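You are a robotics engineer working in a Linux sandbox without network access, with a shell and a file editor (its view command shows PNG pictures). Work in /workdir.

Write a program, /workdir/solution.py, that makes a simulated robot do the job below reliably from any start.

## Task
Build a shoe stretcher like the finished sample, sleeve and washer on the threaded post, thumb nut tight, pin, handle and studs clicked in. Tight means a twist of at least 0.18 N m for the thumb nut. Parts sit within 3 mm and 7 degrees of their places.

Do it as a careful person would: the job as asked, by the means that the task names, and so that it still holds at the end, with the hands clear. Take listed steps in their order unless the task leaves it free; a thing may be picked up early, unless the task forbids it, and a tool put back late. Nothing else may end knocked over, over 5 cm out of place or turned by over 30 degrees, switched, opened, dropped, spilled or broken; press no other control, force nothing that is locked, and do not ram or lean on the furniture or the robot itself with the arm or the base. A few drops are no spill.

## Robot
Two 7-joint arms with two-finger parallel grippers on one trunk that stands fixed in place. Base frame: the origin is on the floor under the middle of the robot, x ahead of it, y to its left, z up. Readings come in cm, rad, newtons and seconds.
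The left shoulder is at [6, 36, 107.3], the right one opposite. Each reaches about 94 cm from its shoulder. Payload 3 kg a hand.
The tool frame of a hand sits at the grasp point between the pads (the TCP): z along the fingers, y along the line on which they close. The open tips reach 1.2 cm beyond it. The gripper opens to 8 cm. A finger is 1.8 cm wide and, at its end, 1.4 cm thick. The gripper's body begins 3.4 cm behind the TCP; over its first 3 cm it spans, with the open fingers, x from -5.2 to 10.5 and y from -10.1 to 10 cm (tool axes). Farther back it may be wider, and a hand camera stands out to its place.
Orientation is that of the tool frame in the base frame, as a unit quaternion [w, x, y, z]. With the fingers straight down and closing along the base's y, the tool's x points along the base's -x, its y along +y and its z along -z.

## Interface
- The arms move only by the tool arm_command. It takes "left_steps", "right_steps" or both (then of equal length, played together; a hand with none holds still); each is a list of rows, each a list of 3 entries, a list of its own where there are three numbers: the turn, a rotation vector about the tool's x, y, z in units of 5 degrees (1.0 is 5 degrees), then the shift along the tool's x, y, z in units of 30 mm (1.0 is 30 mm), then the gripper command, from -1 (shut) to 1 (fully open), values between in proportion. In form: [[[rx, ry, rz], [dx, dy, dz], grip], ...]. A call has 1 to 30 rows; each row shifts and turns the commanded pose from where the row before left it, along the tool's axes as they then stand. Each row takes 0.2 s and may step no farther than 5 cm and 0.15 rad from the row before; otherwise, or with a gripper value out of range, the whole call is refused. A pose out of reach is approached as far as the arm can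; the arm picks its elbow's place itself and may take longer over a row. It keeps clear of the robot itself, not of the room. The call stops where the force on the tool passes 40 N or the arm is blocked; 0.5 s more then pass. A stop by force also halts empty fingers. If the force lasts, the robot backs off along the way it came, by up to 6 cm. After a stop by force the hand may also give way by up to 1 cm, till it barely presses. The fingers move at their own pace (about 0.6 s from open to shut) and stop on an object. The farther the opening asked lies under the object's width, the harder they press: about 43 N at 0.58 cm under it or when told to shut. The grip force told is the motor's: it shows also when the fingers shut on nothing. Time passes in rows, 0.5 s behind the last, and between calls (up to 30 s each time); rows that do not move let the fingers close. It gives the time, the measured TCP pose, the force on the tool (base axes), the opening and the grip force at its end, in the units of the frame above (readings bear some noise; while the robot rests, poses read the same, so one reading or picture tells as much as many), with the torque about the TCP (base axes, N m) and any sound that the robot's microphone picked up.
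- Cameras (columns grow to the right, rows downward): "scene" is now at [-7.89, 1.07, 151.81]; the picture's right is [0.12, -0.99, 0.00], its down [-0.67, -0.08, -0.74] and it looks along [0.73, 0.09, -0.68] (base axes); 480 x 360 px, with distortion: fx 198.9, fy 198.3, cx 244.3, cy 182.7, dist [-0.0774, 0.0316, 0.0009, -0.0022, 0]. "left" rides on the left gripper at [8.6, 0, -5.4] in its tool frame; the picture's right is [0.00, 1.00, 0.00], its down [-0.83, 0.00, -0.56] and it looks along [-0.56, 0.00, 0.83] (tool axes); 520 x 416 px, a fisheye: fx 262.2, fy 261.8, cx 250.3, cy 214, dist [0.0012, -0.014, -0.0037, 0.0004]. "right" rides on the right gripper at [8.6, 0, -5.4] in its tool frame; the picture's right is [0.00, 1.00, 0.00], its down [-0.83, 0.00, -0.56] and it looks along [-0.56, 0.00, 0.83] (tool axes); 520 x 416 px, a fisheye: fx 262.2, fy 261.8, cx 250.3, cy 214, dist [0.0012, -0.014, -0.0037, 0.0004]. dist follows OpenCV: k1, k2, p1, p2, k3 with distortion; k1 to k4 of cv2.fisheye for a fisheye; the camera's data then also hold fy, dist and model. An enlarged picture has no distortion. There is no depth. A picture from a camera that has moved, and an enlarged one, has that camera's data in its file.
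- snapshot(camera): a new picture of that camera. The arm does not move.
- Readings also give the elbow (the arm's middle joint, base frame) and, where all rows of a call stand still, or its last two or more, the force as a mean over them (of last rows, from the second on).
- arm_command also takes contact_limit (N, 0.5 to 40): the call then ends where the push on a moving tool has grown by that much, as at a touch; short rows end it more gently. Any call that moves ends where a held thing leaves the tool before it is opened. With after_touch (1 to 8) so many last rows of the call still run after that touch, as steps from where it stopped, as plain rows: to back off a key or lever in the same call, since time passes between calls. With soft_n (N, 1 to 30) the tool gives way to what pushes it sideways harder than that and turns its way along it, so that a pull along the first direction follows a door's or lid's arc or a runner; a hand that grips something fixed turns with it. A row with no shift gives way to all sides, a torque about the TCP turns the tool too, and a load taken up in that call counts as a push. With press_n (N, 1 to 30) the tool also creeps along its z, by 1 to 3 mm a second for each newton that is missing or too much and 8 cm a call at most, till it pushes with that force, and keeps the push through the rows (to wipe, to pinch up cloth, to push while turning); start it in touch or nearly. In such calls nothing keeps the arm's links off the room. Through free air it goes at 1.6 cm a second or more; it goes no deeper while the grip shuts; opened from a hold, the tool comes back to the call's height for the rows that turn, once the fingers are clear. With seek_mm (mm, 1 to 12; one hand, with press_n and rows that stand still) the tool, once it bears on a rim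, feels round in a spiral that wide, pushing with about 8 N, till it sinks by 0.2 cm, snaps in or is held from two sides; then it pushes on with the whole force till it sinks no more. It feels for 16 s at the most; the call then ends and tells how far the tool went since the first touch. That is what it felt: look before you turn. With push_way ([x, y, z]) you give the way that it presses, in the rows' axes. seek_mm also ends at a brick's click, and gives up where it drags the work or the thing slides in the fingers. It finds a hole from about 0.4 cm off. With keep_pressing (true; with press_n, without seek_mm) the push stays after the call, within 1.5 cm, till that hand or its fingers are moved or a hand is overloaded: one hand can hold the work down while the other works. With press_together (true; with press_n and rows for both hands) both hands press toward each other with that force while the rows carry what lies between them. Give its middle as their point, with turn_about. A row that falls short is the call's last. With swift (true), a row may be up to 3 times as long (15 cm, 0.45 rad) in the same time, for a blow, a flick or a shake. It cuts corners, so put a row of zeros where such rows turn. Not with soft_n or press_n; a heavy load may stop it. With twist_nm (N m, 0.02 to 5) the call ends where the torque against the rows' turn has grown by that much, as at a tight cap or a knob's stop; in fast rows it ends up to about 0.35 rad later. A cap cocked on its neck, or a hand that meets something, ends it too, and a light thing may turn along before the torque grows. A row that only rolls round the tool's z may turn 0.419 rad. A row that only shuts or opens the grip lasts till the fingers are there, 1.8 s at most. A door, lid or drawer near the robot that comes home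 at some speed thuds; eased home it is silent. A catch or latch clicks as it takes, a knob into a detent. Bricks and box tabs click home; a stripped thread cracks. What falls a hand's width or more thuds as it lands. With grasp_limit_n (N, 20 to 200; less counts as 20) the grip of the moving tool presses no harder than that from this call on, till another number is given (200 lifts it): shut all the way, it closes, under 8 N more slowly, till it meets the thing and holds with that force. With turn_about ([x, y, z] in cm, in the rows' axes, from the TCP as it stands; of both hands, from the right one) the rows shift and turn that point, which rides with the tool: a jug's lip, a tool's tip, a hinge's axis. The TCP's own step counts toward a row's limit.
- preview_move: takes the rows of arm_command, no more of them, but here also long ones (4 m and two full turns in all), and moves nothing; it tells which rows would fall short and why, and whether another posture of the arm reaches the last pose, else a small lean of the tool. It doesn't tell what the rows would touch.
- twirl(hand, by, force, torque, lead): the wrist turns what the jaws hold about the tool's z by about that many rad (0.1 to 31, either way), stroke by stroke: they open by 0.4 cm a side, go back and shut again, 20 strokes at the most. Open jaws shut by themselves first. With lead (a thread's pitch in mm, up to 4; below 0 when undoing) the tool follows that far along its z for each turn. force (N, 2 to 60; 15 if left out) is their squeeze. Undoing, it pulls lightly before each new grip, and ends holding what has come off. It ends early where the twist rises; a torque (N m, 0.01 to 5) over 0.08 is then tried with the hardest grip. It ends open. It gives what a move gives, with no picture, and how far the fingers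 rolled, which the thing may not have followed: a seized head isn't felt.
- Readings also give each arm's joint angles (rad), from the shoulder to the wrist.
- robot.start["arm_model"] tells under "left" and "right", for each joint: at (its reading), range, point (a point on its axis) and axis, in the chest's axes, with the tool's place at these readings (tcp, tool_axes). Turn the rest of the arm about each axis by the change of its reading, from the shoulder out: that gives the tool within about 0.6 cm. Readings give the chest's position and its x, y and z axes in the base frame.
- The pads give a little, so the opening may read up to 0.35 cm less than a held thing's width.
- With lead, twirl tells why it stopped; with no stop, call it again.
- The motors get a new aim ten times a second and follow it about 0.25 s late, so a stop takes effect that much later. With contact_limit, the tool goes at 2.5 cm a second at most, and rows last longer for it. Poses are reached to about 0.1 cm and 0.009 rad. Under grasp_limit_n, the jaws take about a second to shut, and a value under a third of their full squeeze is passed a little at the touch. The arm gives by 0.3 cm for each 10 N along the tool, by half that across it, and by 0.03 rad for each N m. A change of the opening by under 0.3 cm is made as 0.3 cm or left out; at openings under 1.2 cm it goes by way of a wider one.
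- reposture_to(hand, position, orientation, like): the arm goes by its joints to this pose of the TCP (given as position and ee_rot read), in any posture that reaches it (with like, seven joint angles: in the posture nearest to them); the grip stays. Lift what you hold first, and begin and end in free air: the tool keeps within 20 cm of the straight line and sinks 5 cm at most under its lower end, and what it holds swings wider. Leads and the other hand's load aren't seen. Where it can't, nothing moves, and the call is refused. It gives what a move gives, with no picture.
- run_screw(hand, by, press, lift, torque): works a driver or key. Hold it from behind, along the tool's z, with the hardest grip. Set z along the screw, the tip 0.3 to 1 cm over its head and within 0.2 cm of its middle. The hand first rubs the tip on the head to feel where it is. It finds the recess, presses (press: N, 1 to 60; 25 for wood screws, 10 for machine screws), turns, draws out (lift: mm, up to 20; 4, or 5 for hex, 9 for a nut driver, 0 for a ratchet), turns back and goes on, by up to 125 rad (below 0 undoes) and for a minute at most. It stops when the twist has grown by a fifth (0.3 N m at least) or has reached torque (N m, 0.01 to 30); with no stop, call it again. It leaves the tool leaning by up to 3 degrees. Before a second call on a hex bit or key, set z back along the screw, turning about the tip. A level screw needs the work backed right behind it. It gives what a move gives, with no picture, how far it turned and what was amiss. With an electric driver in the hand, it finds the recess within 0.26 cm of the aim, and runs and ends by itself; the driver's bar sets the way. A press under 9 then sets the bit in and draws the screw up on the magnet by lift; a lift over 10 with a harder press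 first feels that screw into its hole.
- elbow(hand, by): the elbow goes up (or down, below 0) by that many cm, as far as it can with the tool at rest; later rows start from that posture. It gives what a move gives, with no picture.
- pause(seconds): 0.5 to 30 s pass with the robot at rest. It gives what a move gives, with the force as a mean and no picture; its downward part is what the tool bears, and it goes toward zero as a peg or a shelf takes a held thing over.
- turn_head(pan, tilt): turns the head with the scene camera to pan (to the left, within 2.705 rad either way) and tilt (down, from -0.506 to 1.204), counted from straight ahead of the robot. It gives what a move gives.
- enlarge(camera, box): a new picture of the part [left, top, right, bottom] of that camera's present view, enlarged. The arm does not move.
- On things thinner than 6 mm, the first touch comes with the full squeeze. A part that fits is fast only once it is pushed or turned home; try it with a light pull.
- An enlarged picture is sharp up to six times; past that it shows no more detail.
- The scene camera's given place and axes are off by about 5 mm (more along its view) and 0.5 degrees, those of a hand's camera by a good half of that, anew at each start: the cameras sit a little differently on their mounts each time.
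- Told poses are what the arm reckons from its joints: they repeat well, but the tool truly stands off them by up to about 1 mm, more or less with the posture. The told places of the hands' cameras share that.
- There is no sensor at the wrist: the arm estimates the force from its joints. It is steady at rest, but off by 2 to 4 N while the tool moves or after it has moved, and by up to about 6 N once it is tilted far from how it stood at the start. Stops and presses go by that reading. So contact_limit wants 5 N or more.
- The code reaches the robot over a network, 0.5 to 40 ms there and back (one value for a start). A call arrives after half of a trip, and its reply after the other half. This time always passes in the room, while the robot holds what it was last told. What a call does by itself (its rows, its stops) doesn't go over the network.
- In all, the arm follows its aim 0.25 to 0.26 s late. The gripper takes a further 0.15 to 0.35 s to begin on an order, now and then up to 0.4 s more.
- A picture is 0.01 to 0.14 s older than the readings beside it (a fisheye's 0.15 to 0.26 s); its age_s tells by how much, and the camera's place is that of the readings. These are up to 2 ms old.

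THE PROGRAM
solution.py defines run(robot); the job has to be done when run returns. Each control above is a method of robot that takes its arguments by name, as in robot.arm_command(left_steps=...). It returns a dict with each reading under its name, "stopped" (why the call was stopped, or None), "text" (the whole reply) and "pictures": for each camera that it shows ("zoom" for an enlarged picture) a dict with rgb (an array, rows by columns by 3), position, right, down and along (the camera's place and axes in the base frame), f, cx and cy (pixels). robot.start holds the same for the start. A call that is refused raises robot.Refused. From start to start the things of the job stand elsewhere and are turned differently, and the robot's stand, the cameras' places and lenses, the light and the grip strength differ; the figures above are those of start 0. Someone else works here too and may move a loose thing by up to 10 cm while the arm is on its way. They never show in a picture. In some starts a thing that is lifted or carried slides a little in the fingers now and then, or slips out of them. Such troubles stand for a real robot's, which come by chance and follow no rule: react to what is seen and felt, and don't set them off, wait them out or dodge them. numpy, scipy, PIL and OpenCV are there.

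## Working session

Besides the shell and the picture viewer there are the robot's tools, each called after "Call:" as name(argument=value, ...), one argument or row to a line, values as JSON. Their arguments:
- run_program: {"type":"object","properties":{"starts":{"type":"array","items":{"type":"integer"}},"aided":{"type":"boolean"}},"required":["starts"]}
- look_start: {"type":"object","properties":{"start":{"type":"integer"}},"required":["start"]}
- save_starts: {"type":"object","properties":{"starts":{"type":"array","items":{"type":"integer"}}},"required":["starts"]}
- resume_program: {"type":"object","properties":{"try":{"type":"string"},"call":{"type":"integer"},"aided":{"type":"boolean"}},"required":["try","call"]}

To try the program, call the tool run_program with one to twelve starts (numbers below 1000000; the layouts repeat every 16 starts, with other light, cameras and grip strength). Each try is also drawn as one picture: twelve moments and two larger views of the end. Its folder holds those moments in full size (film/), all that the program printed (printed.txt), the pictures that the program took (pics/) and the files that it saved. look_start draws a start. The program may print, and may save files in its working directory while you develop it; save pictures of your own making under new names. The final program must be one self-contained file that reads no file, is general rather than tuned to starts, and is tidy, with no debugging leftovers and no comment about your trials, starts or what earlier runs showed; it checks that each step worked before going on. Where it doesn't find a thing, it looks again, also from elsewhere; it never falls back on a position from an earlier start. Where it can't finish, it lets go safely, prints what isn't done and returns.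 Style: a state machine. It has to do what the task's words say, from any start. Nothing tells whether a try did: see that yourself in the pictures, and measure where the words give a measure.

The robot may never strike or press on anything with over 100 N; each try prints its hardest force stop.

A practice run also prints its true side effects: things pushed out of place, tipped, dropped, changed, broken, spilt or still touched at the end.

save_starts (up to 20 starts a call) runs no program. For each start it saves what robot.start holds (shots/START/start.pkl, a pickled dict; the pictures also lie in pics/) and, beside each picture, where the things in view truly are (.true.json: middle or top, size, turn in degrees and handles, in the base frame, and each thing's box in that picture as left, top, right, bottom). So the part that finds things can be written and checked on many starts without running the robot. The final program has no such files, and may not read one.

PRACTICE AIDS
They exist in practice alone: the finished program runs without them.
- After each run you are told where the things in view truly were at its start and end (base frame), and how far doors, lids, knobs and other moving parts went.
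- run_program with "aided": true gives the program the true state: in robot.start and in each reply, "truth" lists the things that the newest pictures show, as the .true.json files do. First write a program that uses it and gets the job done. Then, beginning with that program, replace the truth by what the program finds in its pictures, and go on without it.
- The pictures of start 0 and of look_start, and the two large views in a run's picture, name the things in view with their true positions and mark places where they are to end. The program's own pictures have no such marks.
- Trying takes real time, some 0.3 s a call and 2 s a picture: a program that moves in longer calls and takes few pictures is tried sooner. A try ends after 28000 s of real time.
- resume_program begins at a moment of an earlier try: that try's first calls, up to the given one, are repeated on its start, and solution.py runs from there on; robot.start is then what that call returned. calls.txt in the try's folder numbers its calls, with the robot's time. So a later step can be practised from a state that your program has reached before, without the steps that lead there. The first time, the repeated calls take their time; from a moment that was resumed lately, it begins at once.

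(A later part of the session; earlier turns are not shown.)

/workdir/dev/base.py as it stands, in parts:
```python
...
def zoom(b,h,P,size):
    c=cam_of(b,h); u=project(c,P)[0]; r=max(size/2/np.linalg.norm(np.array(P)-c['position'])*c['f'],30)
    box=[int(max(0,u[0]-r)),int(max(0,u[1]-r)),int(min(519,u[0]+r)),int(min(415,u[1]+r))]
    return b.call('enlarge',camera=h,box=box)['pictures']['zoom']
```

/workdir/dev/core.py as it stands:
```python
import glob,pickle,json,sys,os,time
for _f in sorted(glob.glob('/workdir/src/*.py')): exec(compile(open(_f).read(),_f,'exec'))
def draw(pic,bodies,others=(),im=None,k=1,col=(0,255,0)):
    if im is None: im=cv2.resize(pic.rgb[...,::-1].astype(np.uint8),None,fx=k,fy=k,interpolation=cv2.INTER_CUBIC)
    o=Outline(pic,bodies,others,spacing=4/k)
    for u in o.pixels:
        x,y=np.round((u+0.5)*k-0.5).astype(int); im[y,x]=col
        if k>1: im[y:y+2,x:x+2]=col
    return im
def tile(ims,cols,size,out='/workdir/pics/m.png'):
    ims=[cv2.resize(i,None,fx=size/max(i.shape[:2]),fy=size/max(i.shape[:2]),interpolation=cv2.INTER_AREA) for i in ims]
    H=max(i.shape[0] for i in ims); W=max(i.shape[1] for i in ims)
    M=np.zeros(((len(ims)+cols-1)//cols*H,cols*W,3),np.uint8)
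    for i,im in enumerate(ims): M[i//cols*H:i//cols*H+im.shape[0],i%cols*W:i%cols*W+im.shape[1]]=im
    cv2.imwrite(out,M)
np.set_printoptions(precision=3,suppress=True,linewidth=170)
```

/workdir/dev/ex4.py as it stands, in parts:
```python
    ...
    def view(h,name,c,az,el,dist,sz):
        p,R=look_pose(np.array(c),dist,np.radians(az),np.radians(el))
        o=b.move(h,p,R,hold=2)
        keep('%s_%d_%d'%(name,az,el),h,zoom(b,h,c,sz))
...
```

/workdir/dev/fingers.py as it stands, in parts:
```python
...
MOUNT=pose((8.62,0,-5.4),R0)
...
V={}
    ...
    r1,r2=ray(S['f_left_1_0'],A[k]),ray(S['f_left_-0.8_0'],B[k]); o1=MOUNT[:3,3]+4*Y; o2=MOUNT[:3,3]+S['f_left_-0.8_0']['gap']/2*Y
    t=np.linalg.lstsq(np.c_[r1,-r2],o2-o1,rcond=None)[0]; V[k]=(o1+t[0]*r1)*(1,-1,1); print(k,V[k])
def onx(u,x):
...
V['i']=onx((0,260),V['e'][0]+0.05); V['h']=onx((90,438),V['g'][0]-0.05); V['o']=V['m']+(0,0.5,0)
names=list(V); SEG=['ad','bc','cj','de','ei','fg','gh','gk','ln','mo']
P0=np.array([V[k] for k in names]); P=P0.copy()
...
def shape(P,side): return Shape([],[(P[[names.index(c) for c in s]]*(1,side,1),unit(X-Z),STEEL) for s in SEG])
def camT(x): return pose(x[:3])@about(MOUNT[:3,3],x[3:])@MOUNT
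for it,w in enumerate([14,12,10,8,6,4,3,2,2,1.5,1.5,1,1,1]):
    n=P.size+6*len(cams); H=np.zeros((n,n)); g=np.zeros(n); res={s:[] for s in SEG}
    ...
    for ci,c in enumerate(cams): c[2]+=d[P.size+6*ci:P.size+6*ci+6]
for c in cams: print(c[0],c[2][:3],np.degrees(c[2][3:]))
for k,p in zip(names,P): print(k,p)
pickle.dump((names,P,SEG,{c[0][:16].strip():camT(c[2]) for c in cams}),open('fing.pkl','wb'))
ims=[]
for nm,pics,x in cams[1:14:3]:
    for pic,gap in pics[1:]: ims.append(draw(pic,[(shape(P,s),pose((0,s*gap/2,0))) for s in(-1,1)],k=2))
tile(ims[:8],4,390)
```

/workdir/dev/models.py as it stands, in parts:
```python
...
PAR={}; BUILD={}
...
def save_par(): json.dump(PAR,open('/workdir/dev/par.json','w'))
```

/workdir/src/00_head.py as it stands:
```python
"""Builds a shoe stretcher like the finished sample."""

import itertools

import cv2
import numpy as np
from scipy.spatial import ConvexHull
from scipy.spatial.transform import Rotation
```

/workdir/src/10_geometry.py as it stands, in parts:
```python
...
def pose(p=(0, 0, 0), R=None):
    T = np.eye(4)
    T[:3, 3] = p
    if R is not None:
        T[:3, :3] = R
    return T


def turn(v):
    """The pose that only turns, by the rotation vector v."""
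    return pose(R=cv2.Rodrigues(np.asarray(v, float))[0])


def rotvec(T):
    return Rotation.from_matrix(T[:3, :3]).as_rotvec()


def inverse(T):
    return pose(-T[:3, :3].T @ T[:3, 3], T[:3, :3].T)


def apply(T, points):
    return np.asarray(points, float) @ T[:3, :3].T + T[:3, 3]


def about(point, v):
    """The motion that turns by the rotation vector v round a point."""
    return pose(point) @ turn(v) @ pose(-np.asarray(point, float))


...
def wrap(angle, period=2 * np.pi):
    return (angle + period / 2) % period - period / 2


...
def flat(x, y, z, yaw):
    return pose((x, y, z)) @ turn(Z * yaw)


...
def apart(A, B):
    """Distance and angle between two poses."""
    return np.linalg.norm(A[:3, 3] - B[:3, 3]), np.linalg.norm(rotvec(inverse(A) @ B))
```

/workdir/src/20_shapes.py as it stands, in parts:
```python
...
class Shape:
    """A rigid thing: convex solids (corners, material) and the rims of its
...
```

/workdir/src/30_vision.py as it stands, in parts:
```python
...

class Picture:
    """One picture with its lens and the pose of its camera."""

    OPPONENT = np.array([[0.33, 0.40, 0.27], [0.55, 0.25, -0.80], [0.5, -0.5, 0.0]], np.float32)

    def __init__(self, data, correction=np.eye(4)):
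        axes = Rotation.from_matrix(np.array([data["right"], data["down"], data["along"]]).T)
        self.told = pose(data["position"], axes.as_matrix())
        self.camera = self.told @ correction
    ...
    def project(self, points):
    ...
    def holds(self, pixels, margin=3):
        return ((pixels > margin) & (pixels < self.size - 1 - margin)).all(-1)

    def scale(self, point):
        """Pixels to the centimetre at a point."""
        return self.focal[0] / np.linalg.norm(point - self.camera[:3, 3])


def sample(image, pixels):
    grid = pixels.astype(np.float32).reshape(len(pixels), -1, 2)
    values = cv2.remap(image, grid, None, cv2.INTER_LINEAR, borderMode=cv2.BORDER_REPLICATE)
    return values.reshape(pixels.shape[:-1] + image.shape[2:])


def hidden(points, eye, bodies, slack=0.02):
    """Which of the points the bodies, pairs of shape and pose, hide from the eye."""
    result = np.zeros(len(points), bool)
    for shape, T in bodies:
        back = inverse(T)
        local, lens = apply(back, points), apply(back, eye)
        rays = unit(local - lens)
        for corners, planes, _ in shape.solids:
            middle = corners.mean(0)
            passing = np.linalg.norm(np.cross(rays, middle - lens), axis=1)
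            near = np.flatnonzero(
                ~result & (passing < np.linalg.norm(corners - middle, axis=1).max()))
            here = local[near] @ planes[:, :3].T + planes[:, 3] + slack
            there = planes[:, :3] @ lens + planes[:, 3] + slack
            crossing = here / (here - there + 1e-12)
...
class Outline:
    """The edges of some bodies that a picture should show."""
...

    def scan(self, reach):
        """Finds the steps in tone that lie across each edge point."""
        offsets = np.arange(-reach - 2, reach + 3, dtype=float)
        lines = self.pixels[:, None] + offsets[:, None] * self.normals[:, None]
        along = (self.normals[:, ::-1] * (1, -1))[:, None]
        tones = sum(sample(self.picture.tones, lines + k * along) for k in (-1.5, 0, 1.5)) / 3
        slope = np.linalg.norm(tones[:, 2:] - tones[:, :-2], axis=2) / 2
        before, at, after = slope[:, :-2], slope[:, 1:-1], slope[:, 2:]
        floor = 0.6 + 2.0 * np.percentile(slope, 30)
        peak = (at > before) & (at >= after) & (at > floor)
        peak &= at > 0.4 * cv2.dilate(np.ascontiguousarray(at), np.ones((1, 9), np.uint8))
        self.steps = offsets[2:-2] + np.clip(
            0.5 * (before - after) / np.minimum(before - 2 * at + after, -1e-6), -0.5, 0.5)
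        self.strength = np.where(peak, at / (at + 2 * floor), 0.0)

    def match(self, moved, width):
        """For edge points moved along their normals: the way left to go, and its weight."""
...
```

View /workdir/pics/m.png

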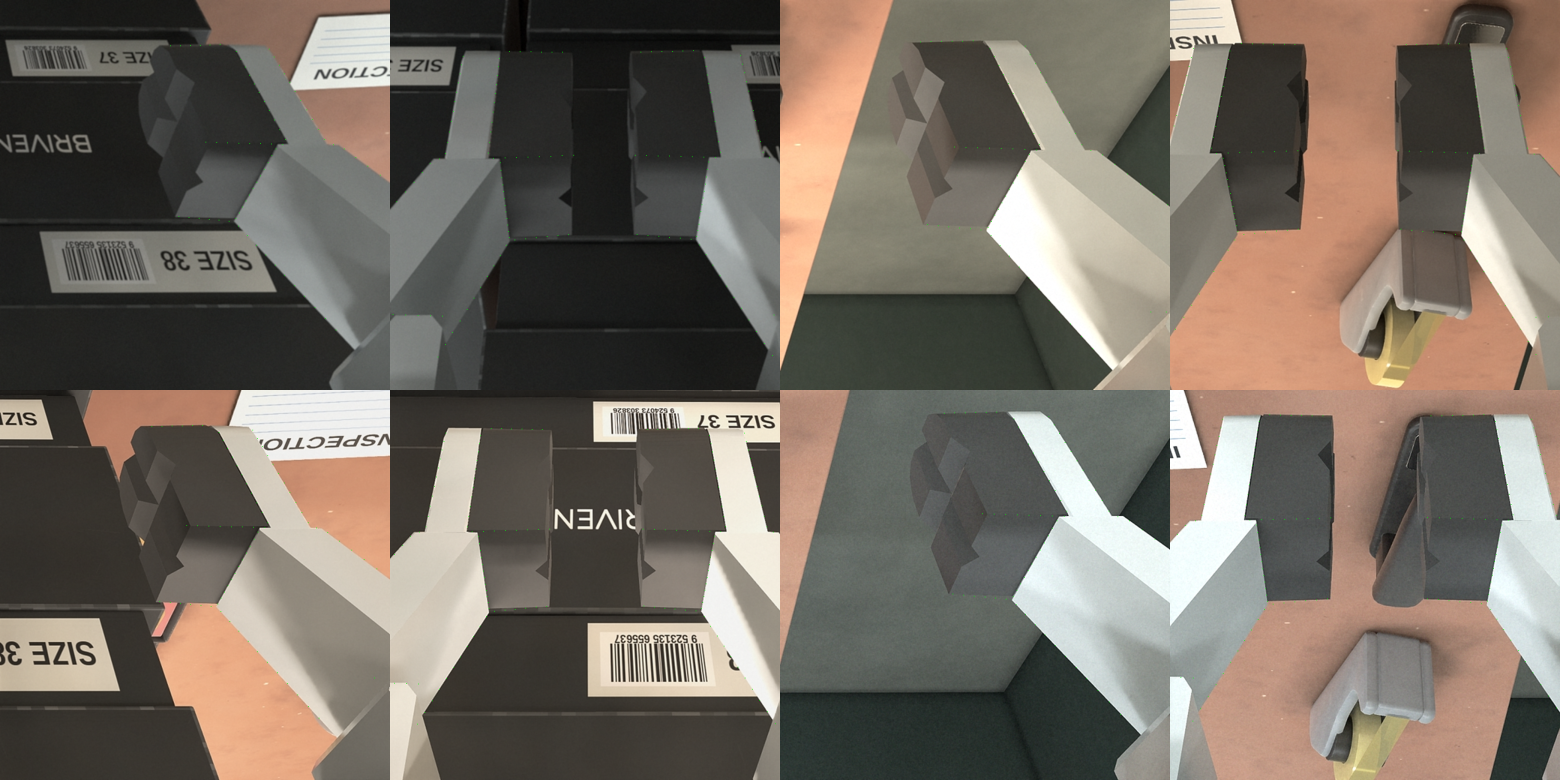

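```bash
cd /workdir && python3 - <<'E'
s=open('src/30_vision.py').read()
s=s.replace('''        return self.focal[0] / np.linalg.norm(point - self.camera[:3, 3])
''','''        return self.focal[0] / np.linalg.norm(point - self.camera[:3, 3])

    @functools.cached_property
    def edge_distance(self):
        """For each way that an edge may run, every pixel's distance from such an edge."""
        gx, gy = (cv2.Sobel(self.tones, -1, dx, 1 - dx) / 8 for dx in (1, 0))
        xx, xy, yy = (gx * gx).sum(2), (gx * gy).sum(2), (gy * gy).sum(2)
        slope, angle = np.sqrt(xx + yy), 0.5 * np.arctan2(2 * xy, xx - yy)
        floor = 0.8 + 2.5 * np.percentile(slope[::3, ::3], 35)
        edges = cv2.Canny(np.int16(32 * slope * np.cos(angle)), np.int16(32 * slope * np.sin(angle)),
                          32 * floor, 52 * floor, L2gradient=True) > 0
        maps = []
        for k in range(WAYS):
            chosen = edges.copy()
            chosen[edges] = np.abs(wrap(angle[edges] - k * np.pi / WAYS, np.pi)) < 0.36
            maps.append(cv2.distanceTransform(np.uint8(~chosen), cv2.DIST_L2, 3))
        return np.minimum(maps, 60).astype(np.float16)

    def edge_gaps(self, pixels, normals):
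        ways = np.round(np.arctan2(normals[:, 1], normals[:, 0]) * WAYS / np.pi).astype(int) % WAYS
        index = np.clip(pixels + 0.5, 0, self.size - 1).astype(int)
        return self.edge_distance[ways, index[..., 1], index[..., 0]].astype(np.float32)
''').replace('''class Picture:''','''WAYS = 10


class Picture:''')
s=s.replace('''    def scan(self, reach):''','''    def jacobian(self, pivot):
        """How the pixels move with a shift of the bodies and a turn about the pivot."""
        shift = np.stack([self.picture.project(self.points + 1e-3 * e) - self.pixels
                          for e in np.eye(3)], 2) / 1e-3
        return np.concatenate([shift, np.cross((self.points - pivot)[:, None], shift)], 2)

    def scan(self, reach):''')
s+='''def freedom(shift, spin, axes=np.eye(4)):
    """How far a pose may be off: cm along and degrees about the three axes."""
    return block_diag(axes[:3, :3] * shift, axes[:3, :3] * np.radians(spin))


class Fit:
    """Fits the pose of a group of bodies to the edges in pictures.

    A sight is a picture, the bodies as they stand to the pose, and other bodies
    that may hide them. support is the share of the expected edges that was found,
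    seen the share of all edges that were in view."""

    def __init__(self, sights, guess, pivot, basis, search=True):
        self.sights, self.guess, self.pivot, self.basis = sights, guess, pivot, basis
        self.pose, self.support, self.seen, self.rim_support = guess, 0.0, 0.0, 0.0
        start, best = np.zeros(basis.shape[1]), -np.inf
        for state in self._search(start) if search else [start]:
            state, support, seen, rim_support = self._refine(state)
            merit = support - 0.004 * state @ state
            if merit > best:
                best, self.pose = merit, self._pose_at(state)
                self.support, self.seen, self.rim_support = support, seen, rim_support
            if self.support > 0.93:
                break

    def _pose_at(self, state):
        change = self.basis @ state
        return pose(change[:3]) @ about(self.pivot, change[3:]) @ self.guess

    def _outlines(self, state):
        T, pivot = self._pose_at(state), self.pivot + self.basis[:3] @ state
        outlines = [Outline(picture, [(shape, T @ P) for shape, P in bodies], others)
                    for picture, bodies, others in self.sights]
        return [(o, o.jacobian(pivot) @ self.basis) for o in outlines if len(o.points) > 8]

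    def _search(self, start):
        """The few best poses from a random search that narrows round by round."""
        outlines = self._outlines(start)
        if not outlines:
            return []
        every = max(1, sum(len(o.points) for o, _ in outlines) // 140)
        rows = np.concatenate([(J * o.normals[..., None]).sum(1) for o, J in outlines])
        stiffness, modes = np.linalg.eigh(rows.T @ rows / len(rows))
        stiffness = np.sqrt(np.abs(stiffness))
        random = np.random.default_rng(0)
        states = random.normal(size=(3000, len(start))) * random.uniform(0, 1.8, (3000, 1))
        for width in np.geomspace(max(0.3 * np.linalg.norm(stiffness), 2.5), 1.8, 6):
            score = np.concatenate([np.exp(-0.5 * (o.picture.edge_gaps(
                o.pixels[::every] + np.tensordot(states, J[::every], (1, 2)),
                o.normals[::every]) / width) ** 2) for o, J in outlines], 1).mean(1)
            states = states[np.argsort(0.004 * (states ** 2).sum(1) - score)[:400]]
            leaders = distinct(states, states @ modes * stiffness, 1.3 * width, 12)
            steps = random.normal(size=(len(leaders), 90, len(start)))
            steps[:, 0] = 0
            steps *= np.minimum(0.45 * width / (stiffness + 1e-9), 0.5)
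            states = (leaders[:, None] + steps @ modes.T).reshape(-1, len(start))
        return leaders[:3]

    def _refine(self, state):
        for widths in ((3.0, 2.2, 1.6), (2.0, 1.4, 1.2), (1.2, 1.2, 1.2)):
            outlines, begin = self._outlines(state), state
            if not outlines:
                return state, 0.0, 0.0, 0.0
            for outline, _ in outlines:
                outline.scan(10)
            for width in widths:
                normal, pull, found = np.eye(len(state)), -state, []
                for outline, J in outlines:
                    rows = (J * outline.normals[..., None]).sum(1)
                    slack = np.hypot(1, 0.007 * outline.picture.scale(outline.points[0]))
                    left, weight = outline.match(rows @ (state - begin), width * slack)
                    normal += rows.T @ (rows * weight[:, None]) / slack ** 2
                    pull = pull + rows.T @ (weight * left) / slack ** 2
                    found.append((weight > 0.1) & (np.abs(left) < 1.3 * slack))
                state = state + np.linalg.solve(normal, pull)
        found = np.concatenate(found)
        on_rim = np.concatenate([o.on_rim for o, _ in outlines])
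        return (state, found.mean(), len(found) / sum(o.whole for o, _ in outlines),
                found[on_rim].mean() if on_rim.any() else 1.0)


def distinct(items, places, distance, count):
    """The first few items whose places lie a distance apart."""
    free, chosen = np.ones(len(items), bool), []
    while free.any() and len(chosen) < count:
        chosen.append(free.argmax())
        free &= np.linalg.norm(places - places[chosen[-1]], axis=1) > distance
    return items[chosen]


'''
open('src/30_vision.py','w').write(s)
s=open('src/00_head.py').read().replace('import itertools','import functools\nimport itertools').replace('from scipy.spatial import','from scipy.linalg import block_diag\nfrom scipy.spatial import'); open('src/00_head.py','w').write(s)
s=open('dev/fingers.py').read()
s=s.replace("for it,w in enumerate([14,12,10,8,6,4,3,2,2,1.5,1.5,1,1,1]):","""for c in cams:
    for pic,gap in c[1]: pic.camera=MOUNT
    t=time.time()
    F=Fit([(pic,[(shape(P,s),pose((0,s*gap/2,0))) for s in(-1,1)],[]) for pic,gap in c[1]],np.eye(4),MOUNT[:3,3],freedom(0.25,0.25))
    C=inverse(F.pose)@MOUNT; c[2]=np.r_[C[:3,3]-MOUNT[:3,3],rotvec(inverse(F.pose))]; print(c[0],round(F.support,2),c[2][:3],round(time.time()-t,2))
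for it,w in enumerate([3,3,3,3,3,3,3,2,2,1.5,1.5,1,1,1]):""").replace("; print(k,V[k])","").replace("'gk','ln','mo'","'gk','ln'")
open('dev/fingers.py','w').write(s)
E
cd dev; python3 fingers.py
```

```text
006_start5/left 0.63 [-0.039 -0.034  0.071] 0.38
006_start5/right 0.54 [-0.02  -0.187  0.167] 0.32
008_start0/left 0.58 [-0.058 -0.095  0.183] 0.32
008_start0/right 0.61 [-0.204 -0.175  0.552] 0.33
008_start2/left 0.61 [-0.144  0.114  0.416] 0.34
008_start2/right 0.57 [-0.004 -0.248  0.285] 0.33
008_start3/left 0.67 [-0.296 -0.174  0.412] 0.32
008_start3/right 0.66 [ 0.066 -0.036  0.033] 0.32
008_start4/left 0.64 [-0.232 -0.113 -0.105] 0.33
008_start4/right 0.56 [-0.017 -0.374 -0.059] 0.33
008_start6/left 0.58 [-0.348 -0.144  0.201] 0.32
008_start6/right 0.56 [0.205 0.169 0.12 ] 0.33
008_start9/left 0.58 [ 0.067 -0.114 -0.477] 0.32
008_start9/right 0.63 [-0.064 -0.261  0.477] 0.33
006_start5/left  rms 0.45 w 0.68 [ 0.034 -0.004 -0.106] [0.072 0.136 0.011]
006_start5/right rms 0.55 w 0.63 [ 0.054 -0.205 -0.015] [-0.14  -0.033  0.124]
008_start0/left  rms 0.44 w 0.66 [ 0.009 -0.017  0.002] [ 0.128 -0.159 -0.098]
008_start0/right rms 0.46 w 0.67 [-0.117 -0.096  0.406] [-0.128  0.165  0.343]
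008_start2/left  rms 0.52 w 0.67 [-0.077  0.198  0.246] [-0.025 -0.124 -0.092]
008_start2/right rms 0.57 w 0.64 [ 0.079 -0.353  0.145] [-0.03  -0.063  0.069]
008_start3/left  rms 0.42 w 0.72 [-0.212 -0.088  0.267] [ 0.217 -0.059 -0.173]
008_start3/right rms 0.44 w 0.76 [ 0.16  -0.145 -0.093] [-0.115  0.125 -0.112]
008_start4/left  rms 0.51 w 0.67 [-0.154 -0.084 -0.276] [-0.306 -0.083  0.034]
008_start4/right rms 0.42 w 0.72 [ 0.056 -0.419 -0.232] [ 0.144  0.024 -0.246]
008_start6/left  rms 0.45 w 0.70 [-0.275 -0.191  0.028] [-0.193  0.177 -0.217]
008_start6/right rms 0.48 w 0.70 [ 0.282  0.223 -0.055] [0.132 0.007 0.15 ]
008_start9/left  rms 0.46 w 0.64 [ 0.136  0.007 -0.644] [ 0.187 -0.    -0.156]
008_start9/right rms 0.63 w 0.61 [ 0.023 -0.139  0.334] [ 0.007 -0.111 -0.025]
a [0.909 1.428 1.091]
b [0.908 0.946 1.051]
c [ 0.926  0.941 -0.522]
d [ 0.906  1.443 -0.587]
e [ 0.911  1.523 -0.449]
f [ 0.93   0.803 -0.535]
g [-0.862  0.8   -0.538]
j [ 0.932 -0.071 -0.485]
k [-0.761 -0.032 -0.511]
m [ 1.171  1.155 -2.195]
l [0.763 0.908 1.158]
n [0.702 0.061 1.187]
i [ 0.981  1.95  -1.189]
h [-0.968  1.535 -1.822]
o [ 1.171  1.655 -2.195]
```

```bash
cd /workdir/dev && cat > bundle.py <<'E'
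from models import *
R0=np.array([[0,-0.82652,-0.5629],[1,0,0],[0,-0.5629,0.82652]])
MOUNT=pose((8.62,0,-5.4),R0)
def loadpic(f):
    d=json.load(open(f+'.json')); d['rgb']=cv2.imread(f+'.png')[...,::-1]; return d
FING=Shape([(box((-1,1),(-.15,1.6),(-3.4,1.3)),BLACK),(box((-1.2,1.2),(1,2.8),(-3.4,-.4)),BLACK),(box((-2.1,2.1),(-6,10),(-9,-3.3)),BLACK)])
def bundle(views,objs,he,widths,fixed=lambda m,k:False,hesig=(0.1,0.3),extra=[]):
    """views: [Picture,hand,x6,gap]; objs: [model,T,sig6,viewset]; he: hand->T(camera in tool)"""
    key=lambda m:'toe' if m=='toeL' else m
    ms=sorted({key(o[0]) for o in objs}); pk=[(m,k) for m in ms for k in PAR[m] if not fixed(m,k)]
    hs=sorted(he); n=len(pk)+6*(len(views)+len(objs)+len(hs)); iv=len(pk); io=iv+6*len(views); ih=io+6*len(objs)
    hx={h:np.zeros(6) for h in hs}
    for w in widths:
        shapes={m:Shape(*BUILD[m](PAR[m])) for m in {o[0] for o in objs}}; dC={}
        for m in shapes:
            for i,(mm,k) in enumerate(pk):
                if mm==key(m):
                    s,r=BUILD[m](dict(PAR[m],**{k:PAR[m][k]+1e-3})); dC[m,i]=(np.vstack([q[0] for q in s]+[q[0] for q in r])-shapes[m].corners)/1e-3
        H=np.zeros((n,n)); g=np.zeros(n); st={}
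        for vi,(pic,h,x,gap) in enumerate(views):
            tool=pic.told@inverse(MOUNT); tool=pose(x[:3])@about(tool[:3,3],x[3:])@tool
            pic.camera=tool@pose(hx[h][:3])@turn(hx[h][3:])@he[h]; pic.tool=tool
            fing=[(FING,tool@turn(Z*a)@pose((0,gap/2,0))) for a in(0,np.pi)]
            here=[(oi,o) for oi,o in enumerate(objs) if o[3] is None or vi in o[3]]
            pic.bodies=[(shapes[o[0]],o[1]) for oi,o in here]; pic.others=fing+extra
            for oi,ob in here:
                m,T=ob[:2]; sh=shapes[m]
                if not pic.holds(pic.project(apply(T,sh.corners))).any() or pic.scale(apply(T,sh.middle))<17: continue
                o=Outline(pic,[(sh,T)],[(shapes[q[0]],q[1]) for _,q in here if q is not ob and np.linalg.norm(q[1][:3,3]-T[:3,3])<22]+fing+extra)
                if len(o.points)<20: continue
                sc=pic.scale(o.points[0]); ww=max(1,w*sc)
                o.scan(int(3*ww+3)); r,wt=o.match(np.zeros(len(o.points)),ww)
                from scipy.spatial import cKDTree
                si=cKDTree(apply(T,sh.points)).query(o.points)[1]; a,b,t=[q[si] for q in sh.anchors]
                G=(o.jacobian(T[:3,3])*o.normals[...,None]).sum(1); J=np.zeros((len(r),n)); Gl=G[:,:3]@T[:3,:3]
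                for (mm,i),d in dC.items():
                    if mm==m: J[:,i]=(Gl*(d[a]*(1-t)[:,None]+d[b]*t[:,None])).sum(1)
                J[:,io+6*oi:io+6*oi+6]=G; Gv=-np.c_[G[:,:3],np.cross(o.points-tool[:3,3],G[:,:3])]
                J[:,iv+6*vi:iv+6*vi+6]=Gv; k=ih+6*hs.index(h); J[:,k:k+6]=np.c_[Gv[:,:3]@tool[:3,:3],Gv[:,3:]@tool[:3,:3]]
                c=np.flatnonzero(np.abs(J).sum(0)); J=J[:,c]
                H[np.ix_(c,c)]+=J.T@(J*wt[:,None])/ww**2; g[c]+=J.T@(wt*r)/ww**2; st.setdefault(m,[]).append(np.c_[r/sc,wt])
        sig=np.r_[np.full(len(pk),0.05),np.tile([.05]*3+[.0015]*3,len(views)),np.concatenate([o[2] for o in objs]),np.tile([hesig[0]]*3+[np.radians(hesig[1])]*3,len(hs))]
        x=np.r_[np.zeros(len(pk)),np.concatenate([v[2] for v in views]),np.zeros(6*len(objs)),np.concatenate([hx[h] for h in hs])]
        d=np.linalg.solve(H+np.diag(sig**-2),g-x/sig**2)
        for i,(m,k) in enumerate(pk): PAR[m][k]+=d[i]
        for vi,v in enumerate(views): v[2]+=d[iv+6*vi:iv+6*vi+6]
        for oi,o in enumerate(objs): e=d[io+6*oi:io+6*oi+6]; o[1]=pose(e[:3])@about(o[1][:3,3],e[3:])@o[1]
        for i,h in enumerate(hs): hx[h]+=d[ih+6*i:ih+6*i+6]
    for m,v in st.items(): v=np.vstack(v); print(m,'rms mm %.3f'%(10*np.sqrt(np.average(v[:,0]**2,weights=v[:,1]))),'found %.2f'%(v[:,1]>0.1).mean(),end='; ')
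    print()
    for m in ms: print(m,' '.join('%s=%.3f'%kv for kv in PAR[m].items()))
    for h in hs: print(h,hx[h][:3],np.degrees(hx[h][3:]))
    V=np.array([v[2] for v in views]); print('view rms',V[:,:3].std(0),np.degrees(V[:,3:].std(0)))
E
cat > fit5.py <<'E'
from bundle import *
cams=pickle.load(open('fing.pkl','rb'))[3]; he={h:cams['006_start5/'+h] for h in('left','right')}
views=[];names=[]
def add(n,d,h): views.append([Picture(d,inverse(MOUNT)@he[h]),h,np.zeros(6),d.get('gap',8)]); names.append(n)
for f in sorted(glob.glob('../runs/003_start5/pics/*zoom.json')): add(f[-13:-5],loadpic(f[:-5]),'left')
for k,v in pickle.load(open('../runs/004_start5/views.pkl','rb')).items(): add(k,v,'left' if k[:4] in('plat','rail','stud') else 'right')
for k,v in pickle.load(open('../runs/006_start5/views.pkl','rb')).items():
    if k[:2]!='f_': add(k,v,'left')
r=np.radians; FL=np.array([.3,.3,1e-4,1e-5,1e-5,.02]); FZ=np.array([.3,.3,.3,1e-5,1e-5,.02]); RD=np.array([1,1,1,1,1,1e-3]); ALL=np.array([.3,.3,.3,.02,.02,.02])
def at(x,y,z,yaw,off=(0,0,0)): return flat(x,y,z,r(yaw))@pose(off)
sy=25+4.45
objs=[['frame',at(44.6,9.3,76,-3,(0,6.75,0)),FL],['sleeve',at(53.8,22.5,76,0),FL*RD],['toeL',at(41.9,33.8,76,-19,(1.85,-4.1,0)),FL],['toe',at(52.6,32.1,76,-13,(-1.85,-4.1,0)),FL],
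['bridge',at(36.9,-10.4,77.2,-105),FL],['washer',at(36.1,-3.5,78.9,0),FZ*RD],['heel',at(41.5,-28,76,22),FL],['nut',at(43,-17.5,76,50),FL],['pin',at(37.1,9.7,78.7,0),FZ*RD],
['handle',at(50.6,-11.5,76.7,1)@turn(X*r(87))@pose((0,0,1.7)),ALL],['stud',at(37.8,19.1,78.25,0),FZ*RD],['stud',at(37.4,14.4,78.25,0),FZ*RD],
['frame',at(61,sy,76,0),FL],['toeL',at(61,sy,76.2,0),FZ],['toe',at(61,sy,76.2,0),FZ],['bridge',at(61,sy,79,0),FZ],['nut',at(61,sy,79.6,0),FZ],['heel',at(61,sy-12.7,76,0),FZ],['pin',at(61,sy-12.7,80,0),FZ*RD],
['handle',at(61,sy-17.5,80.8,0),FZ],['stud',at(61-1.7,sy+4.3,79,0),FZ*RD],['stud',at(61+1.7,sy+4.3,79,0),FZ*RD]]
objs=[o+[None] for o in objs]
if os.path.exists('o5.pkl'):
    for o,T in zip(objs,pickle.load(open('o5.pkl','rb'))): o[1]=T
extra=[(Shape([(box((-13.5,13.5),(-1.8,1.8),(0,2.3)),WOOD)]),at(36.9,7.7,76,-94))]
bundle(views,objs,he,eval(sys.argv[1]),lambda m,k:(m,k) in[('toe','hx0')],extra=extra); save_par(); pickle.dump([o[1] for o in objs],open('o5.pkl','wb'))
for o in objs[:13]: print(o[0],o[1][:3,3],np.degrees(rotvec(o[1])))
for o in objs[13:]: T=inverse(objs[12][1])@o[1]; print('S',o[0],T[:3,3],np.degrees(rotvec(T))[2].round(2))
tile([draw(v[0],v[0].bodies,v[0].others) for v,n in zip(views,names) if n in sys.argv[2:]],3,520)
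E
time python3 fit5.py "[.12,.12,.1,.08,.06,.05,.04,.03,.02,.02]" plate_60_40_0 rail_0_20_0 rail_0_56_1 heel_-68_25_0 heel_90_25_0 handle_0_88_0 toe_0_25 toe_60_35 studs_0_35_0
```

```text
sleeve rms mm 0.167 found 0.87; toe rms mm 0.238 found 0.92; frame rms mm 0.159 found 0.90; toeL rms mm 0.164 found 0.95; nut rms mm 0.156 found 0.82; heel rms mm 0.101 found 0.96; pin rms mm 0.157 found 0.88; handle rms mm 0.113 found 0.93; bridge rms mm 0.158 found 0.94; stud rms mm 0.117 found 1.00; washer rms mm 0.063 found 0.99; 
bridge l=2.686 w=0.890 h=0.359 px=1.903 hr=0.383
frame pw=2.496 py0=-2.993 py1=5.010 pt=0.027 tw=1.097 ty=-8.500 rw=0.695 rz0=1.013 rz1=1.552 ry1=-2.624 ry0=-18.496 tip=-18.954 tipw=0.403 tipz=0.140 cy0=-9.975 cy1=-9.965 cw=1.080 cz0=0.718 cz1=1.922 by=-3.994 px=1.908 pr=0.301 ph=3.502 ptap=0.231 ptr=0.185 sx=1.709 sy=4.230 sh=0.972 postr=0.290 posth=4.608 postt=0.169 posttr=0.205 h1=-12.532 h2=-17.636 hr=0.373
handle l=3.206 r=0.804 ch=0.316 er=0.603 sr=0.396 cr=0.648 c0=-3.009 c1=-2.613 c2=-2.388 tr=0.291 tip=-4.199 tap=0.239 ttr=0.209
heel y0=-2.509 y1=2.513 h=4.015 w0=1.236 w1=1.718 w2=2.086 w3=2.302 w4=2.286 w5=2.313 k0=1.000 k2=0.959 k3=0.750 z2=3.081 tz0=1.203 tz1=1.893 tw=0.779 hr=0.359
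nut r=1.404 h=1.380 hr=0.327
pin r=0.843 h=1.187 ch=0.142 tr=0.754
sleeve r=0.712 h=2.519 hr=0.340
stud r0=0.887 r1=0.904 z1=0.702 r2=0.667 z2=1.051 r3=0.363 h=1.178
toe y0=-1.803 y1=9.929 yk=5.661 xi0=0.928 xi1=0.118 h=2.714 ht=0.883 bt=-0.105 yb=0.000 k0=1.025 k1=1.001 k3=0.949 k4=0.765 hx0=1.900 hx1=1.683 hy1=4.187 hr=0.349 w0=2.998 w1=3.015 w2=3.239 w3=3.426 w4=3.530 w5=3.471 w6=3.272 w7=3.007 w8=2.944 w9=2.093 w10=1.300 w11=0.629
washer r=0.908 h=0.261 hr=0.354
left [ 0.009 -0.044  0.091] [-0.196  0.055 -0.131]
right [-0.048 -0.055 -0.043] [-0.026  0.137  0.063]
view rms [0.072 0.049 0.072] [0.11  0.101 0.08 ]
frame [44.983 16.292 76.   ] [-0.    -0.    -2.537]
sleeve [53.81 22.58 76.  ] [0. 0. 0.]
toeL [42.374 29.31  76.   ] [ -0.      0.    -18.648]
toe [49.835 28.582 76.   ] [ -0.      0.001 -12.96 ]
bridge [ 36.889 -10.367  77.2  ] [   0.       0.    -105.451]
washer [36.146 -3.527 78.692] [ 0. -0. -0.]
heel [ 41.502 -27.953  76.   ] [-0.     0.    21.802]
nut [ 43.    -17.483  76.   ] [-0.     0.    49.636]
pin [37.094  9.63  78.59 ] [ 0.  0. -0.]
handle [ 50.59  -13.13   76.769] [86.923  1.01   1.13 ]
stud [37.749 19.151 77.978] [ 0. -0. -0.]
stud [37.42  14.431 77.983] [-0. -0. -0.]
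frame [61.002 29.597 76.   ] [-0.   -0.    0.12]
S toeL [-0.049 -0.009  0.214] 0.38
S toe [-0.038  0.001  0.204] -0.17
S bridge [-0.035 -0.023  2.961] 0.22
S nut [-0.037 -0.013  3.585] -0.03
S heel [  0.009 -12.527  -0.222] 0.09
S pin [  0.009 -12.536   3.802] -0.12
S handle [  0.022 -17.634   4.6  ] 0.16
S stud [-1.754  4.168  2.933] -0.12
S stud [1.651 4.182 2.918] -0.12
real	0m16.359s
user	0m27.384s
sys	0m0.423s
```

View /workdir/pics/m.png

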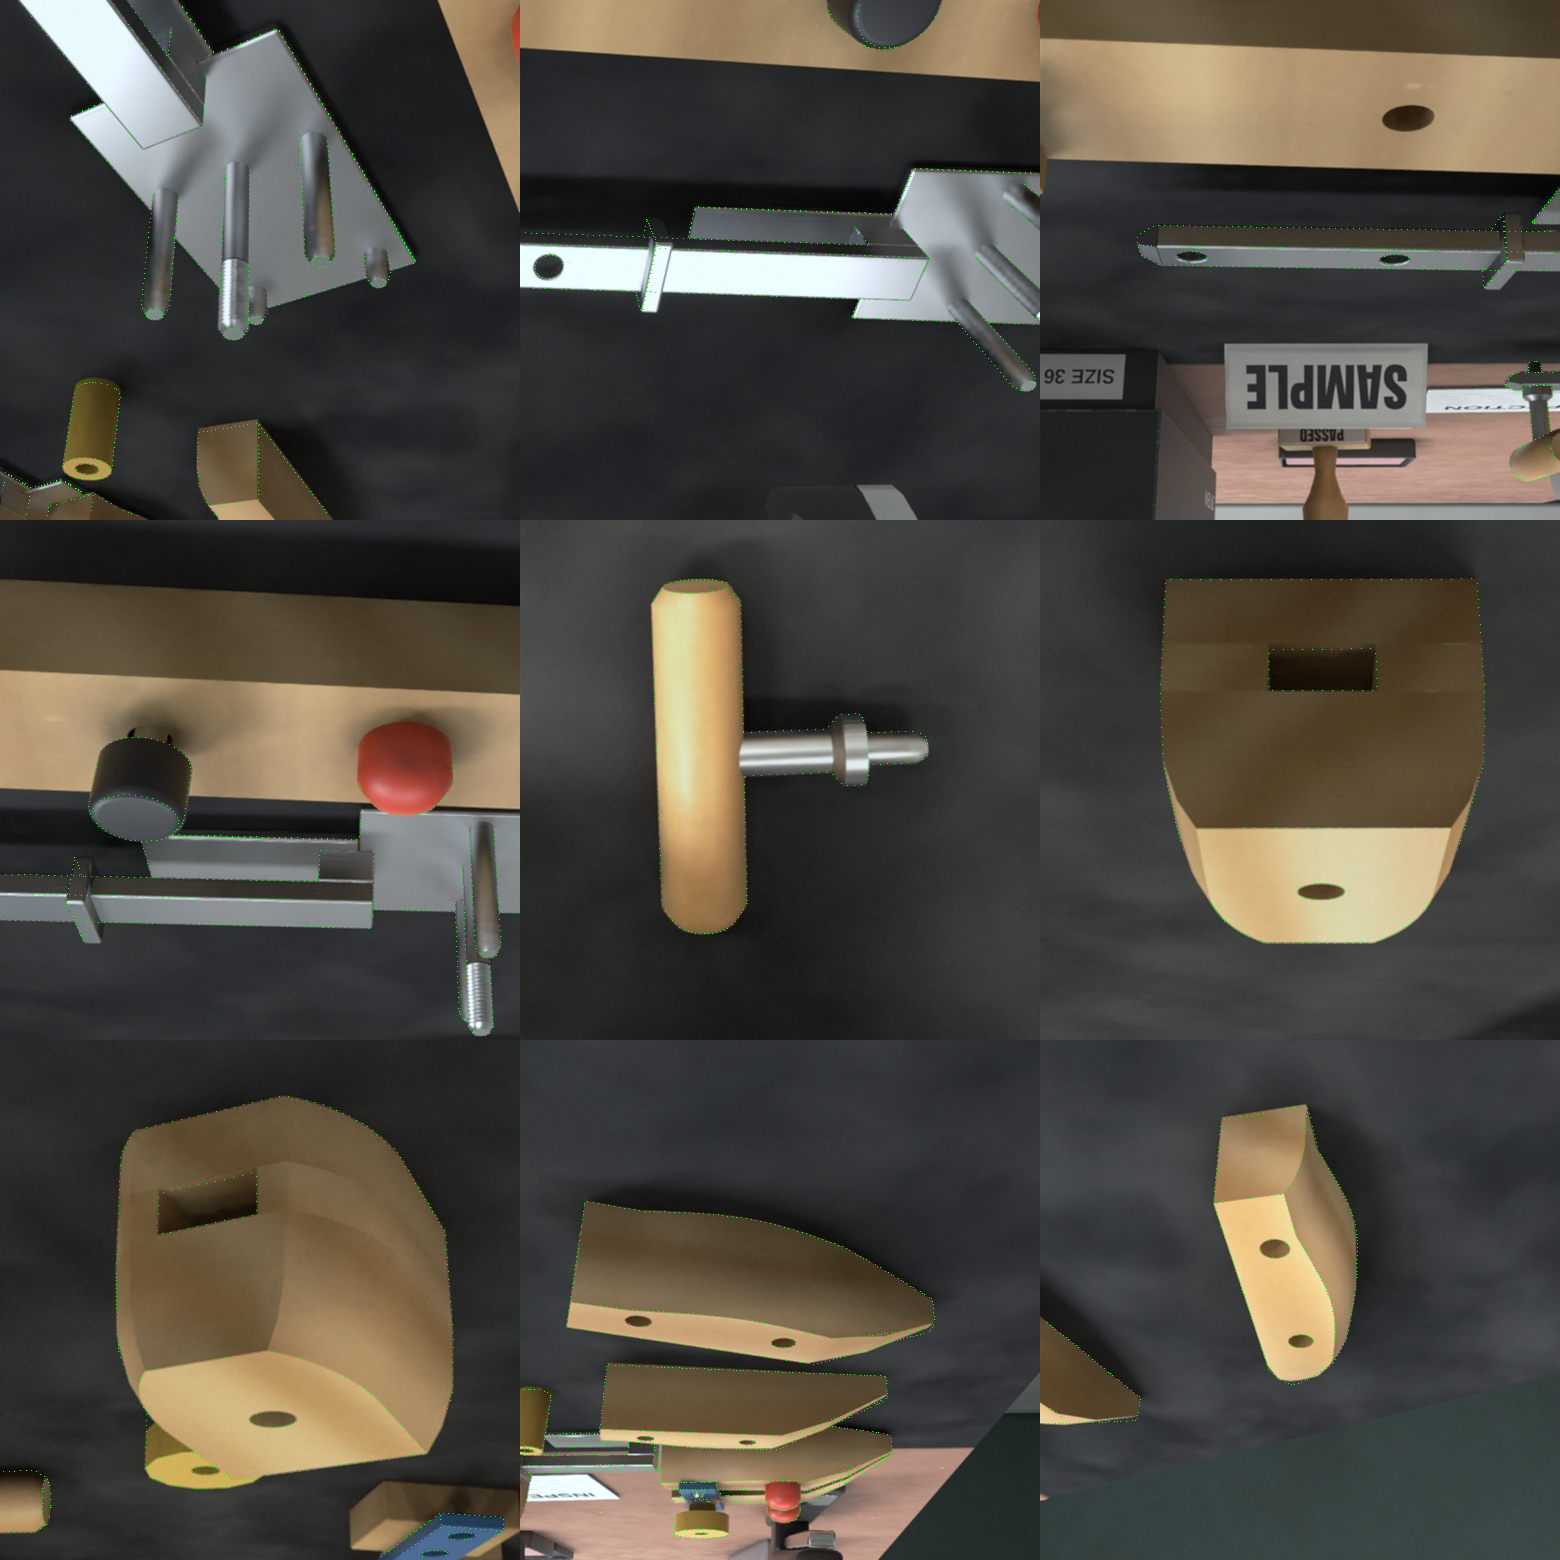

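```bash
cd /workdir/dev && python3 - <<'E'
from models import *
PAR['frame'].update(pt=0.2,rz0=1.25,rz1=1.85,posth=4.8,ph=3.7,sh=1.2,cy0=-10,cy1=-9.6,cz0=0.9,cz1=2.2,cw=1.05,h1=-12.5,h2=-17.6,tip=-18.9,ry0=-18.4)
PAR['sleeve'].update(h=2.7,r=0.7); PAR['toe'].update(h=2.8,bt=0,ht=1.0,k0=1,yk=5.8); PAR['bridge'].update(h=0.4); PAR['washer'].update(h=0.2); PAR['nut'].update(h=1.4); save_par()
o=pickle.load(open('o5.pkl','rb'))
for i,z in {5:78.9,8:78.8,10:78.2,11:78.2,15:79,16:79.6,17:76,18:80,19:80.85,20:79,21:79}.items(): o[i][2,3]=z
pickle.dump(o,open('o5.pkl','wb'))
E
sed -i "s/in\[('toe','hx0')\]/in[('toe','hx0'),('toe','bt'),('toe','h'),('frame','posth'),('frame','pt'),('sleeve','h'),('heel','h'),('nut','h')]/; s/(0,2.3)),WOOD/(0,2.2)),WOOD/" fit5.py; sed -i "s/he={h:cams/he={h:pose((0,0,-0.08))@cams/" fit5.py; python3 fit5.py "[.08,.06,.05,.04,.03,.03,.02,.02,.015,.015]" plate_60_40_0 rail_0_20_0 plate_0_20_0 012_zoom 013_zoom sleeve_0_30
```

```text
sleeve rms mm 0.121 found 1.00; toe rms mm 0.148 found 0.93; frame rms mm 0.163 found 0.83; toeL rms mm 0.117 found 0.96; nut rms mm 0.147 found 0.81; heel rms mm 0.091 found 0.96; pin rms mm 0.151 found 0.88; handle rms mm 0.112 found 0.93; bridge rms mm 0.151 found 0.94; stud rms mm 0.106 found 1.00; washer rms mm 0.054 found 0.97; 
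bridge l=2.690 w=0.889 h=0.365 px=1.904 hr=0.383
frame pw=2.498 py0=-3.002 py1=5.004 pt=0.200 tw=1.103 ty=-8.521 rw=0.696 rz0=1.195 rz1=1.731 ry1=-2.633 ry0=-18.516 tip=-18.973 tipw=0.405 tipz=0.139 cy0=-9.990 cy1=-9.552 cw=1.090 cz0=0.907 cz1=2.118 by=-4.006 px=1.911 pr=0.301 ph=3.682 ptap=0.221 ptr=0.185 sx=1.711 sy=4.229 sh=1.147 postr=0.290 posth=4.800 postt=0.169 posttr=0.205 h1=-12.542 h2=-17.655 hr=0.373
handle l=3.210 r=0.805 ch=0.317 er=0.603 sr=0.398 cr=0.649 c0=-3.011 c1=-2.612 c2=-2.391 tr=0.288 tip=-4.214 tap=0.183 ttr=0.179
heel y0=-2.511 y1=2.515 h=4.015 w0=1.238 w1=1.721 w2=2.088 w3=2.302 w4=2.286 w5=2.312 k0=1.001 k2=0.962 k3=0.751 z2=3.057 tz0=1.203 tz1=1.893 tw=0.780 hr=0.359
nut r=1.407 h=1.400 hr=0.328
pin r=0.845 h=1.188 ch=0.148 tr=0.755
sleeve r=0.709 h=2.700 hr=0.342
stud r0=0.897 r1=0.905 z1=0.695 r2=0.666 z2=1.046 r3=0.353 h=1.185
toe y0=-1.810 y1=9.991 yk=5.940 xi0=0.930 xi1=0.109 h=2.800 ht=0.854 bt=0.000 yb=0.000 k0=1.012 k1=1.004 k3=0.951 k4=0.769 hx0=1.900 hx1=1.684 hy1=4.207 hr=0.351 w0=2.993 w1=3.002 w2=3.232 w3=3.420 w4=3.529 w5=3.471 w6=3.276 w7=3.012 w8=2.815 w9=2.106 w10=1.300 w11=0.627
washer r=0.905 h=0.256 hr=0.353
left [ 0.007 -0.022  0.002] [-0.117  0.008 -0.018]
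right [-0.061 -0.052  0.   ] [0.012 0.09  0.091]
view rms [0.047 0.037 0.06 ] [0.088 0.088 0.076]
frame [44.992 16.28  76.   ] [-0.    -0.001 -2.642]
sleeve [53.836 22.553 76.   ] [0. 0. 0.]
toeL [42.336 29.34  76.   ] [ -0.      0.    -18.795]
toe [49.904 28.577 75.999] [ -0.      0.001 -13.002]
bridge [ 36.916 -10.37   77.2  ] [  -0.       0.    -105.474]
washer [36.169 -3.542 78.842] [ 0. -0. -0.]
heel [ 41.522 -27.944  76.   ] [-0.    -0.    21.791]
nut [ 43.023 -17.504  76.   ] [-0.    -0.    49.723]
pin [37.083  9.624 78.768] [ 0.  0. -0.]
handle [ 50.623 -13.148  76.792] [86.89   0.986  1.107]
stud [37.824 19.162 78.133] [-0. -0. -0.]
stud [37.417 14.433 78.165] [ 0. -0. -0.]
frame [61.048 29.569 76.   ] [-0.    -0.     0.041]
S toeL [-0.036 -0.009  0.292] 0.31
S toe [-0.017 -0.003  0.284] -0.14
S bridge [-0.018 -0.023  3.112] 0.13
S nut [-0.023 -0.012  3.728] 0.32
S heel [  0.001 -12.541  -0.04 ] 0.07
S pin [ -0.001 -12.55    3.986] -0.04
S handle [  0.009 -17.652   4.786] 0.08
S stud [-1.729  4.183  3.085] -0.04
S stud [1.675 4.191 3.084] -0.04
```

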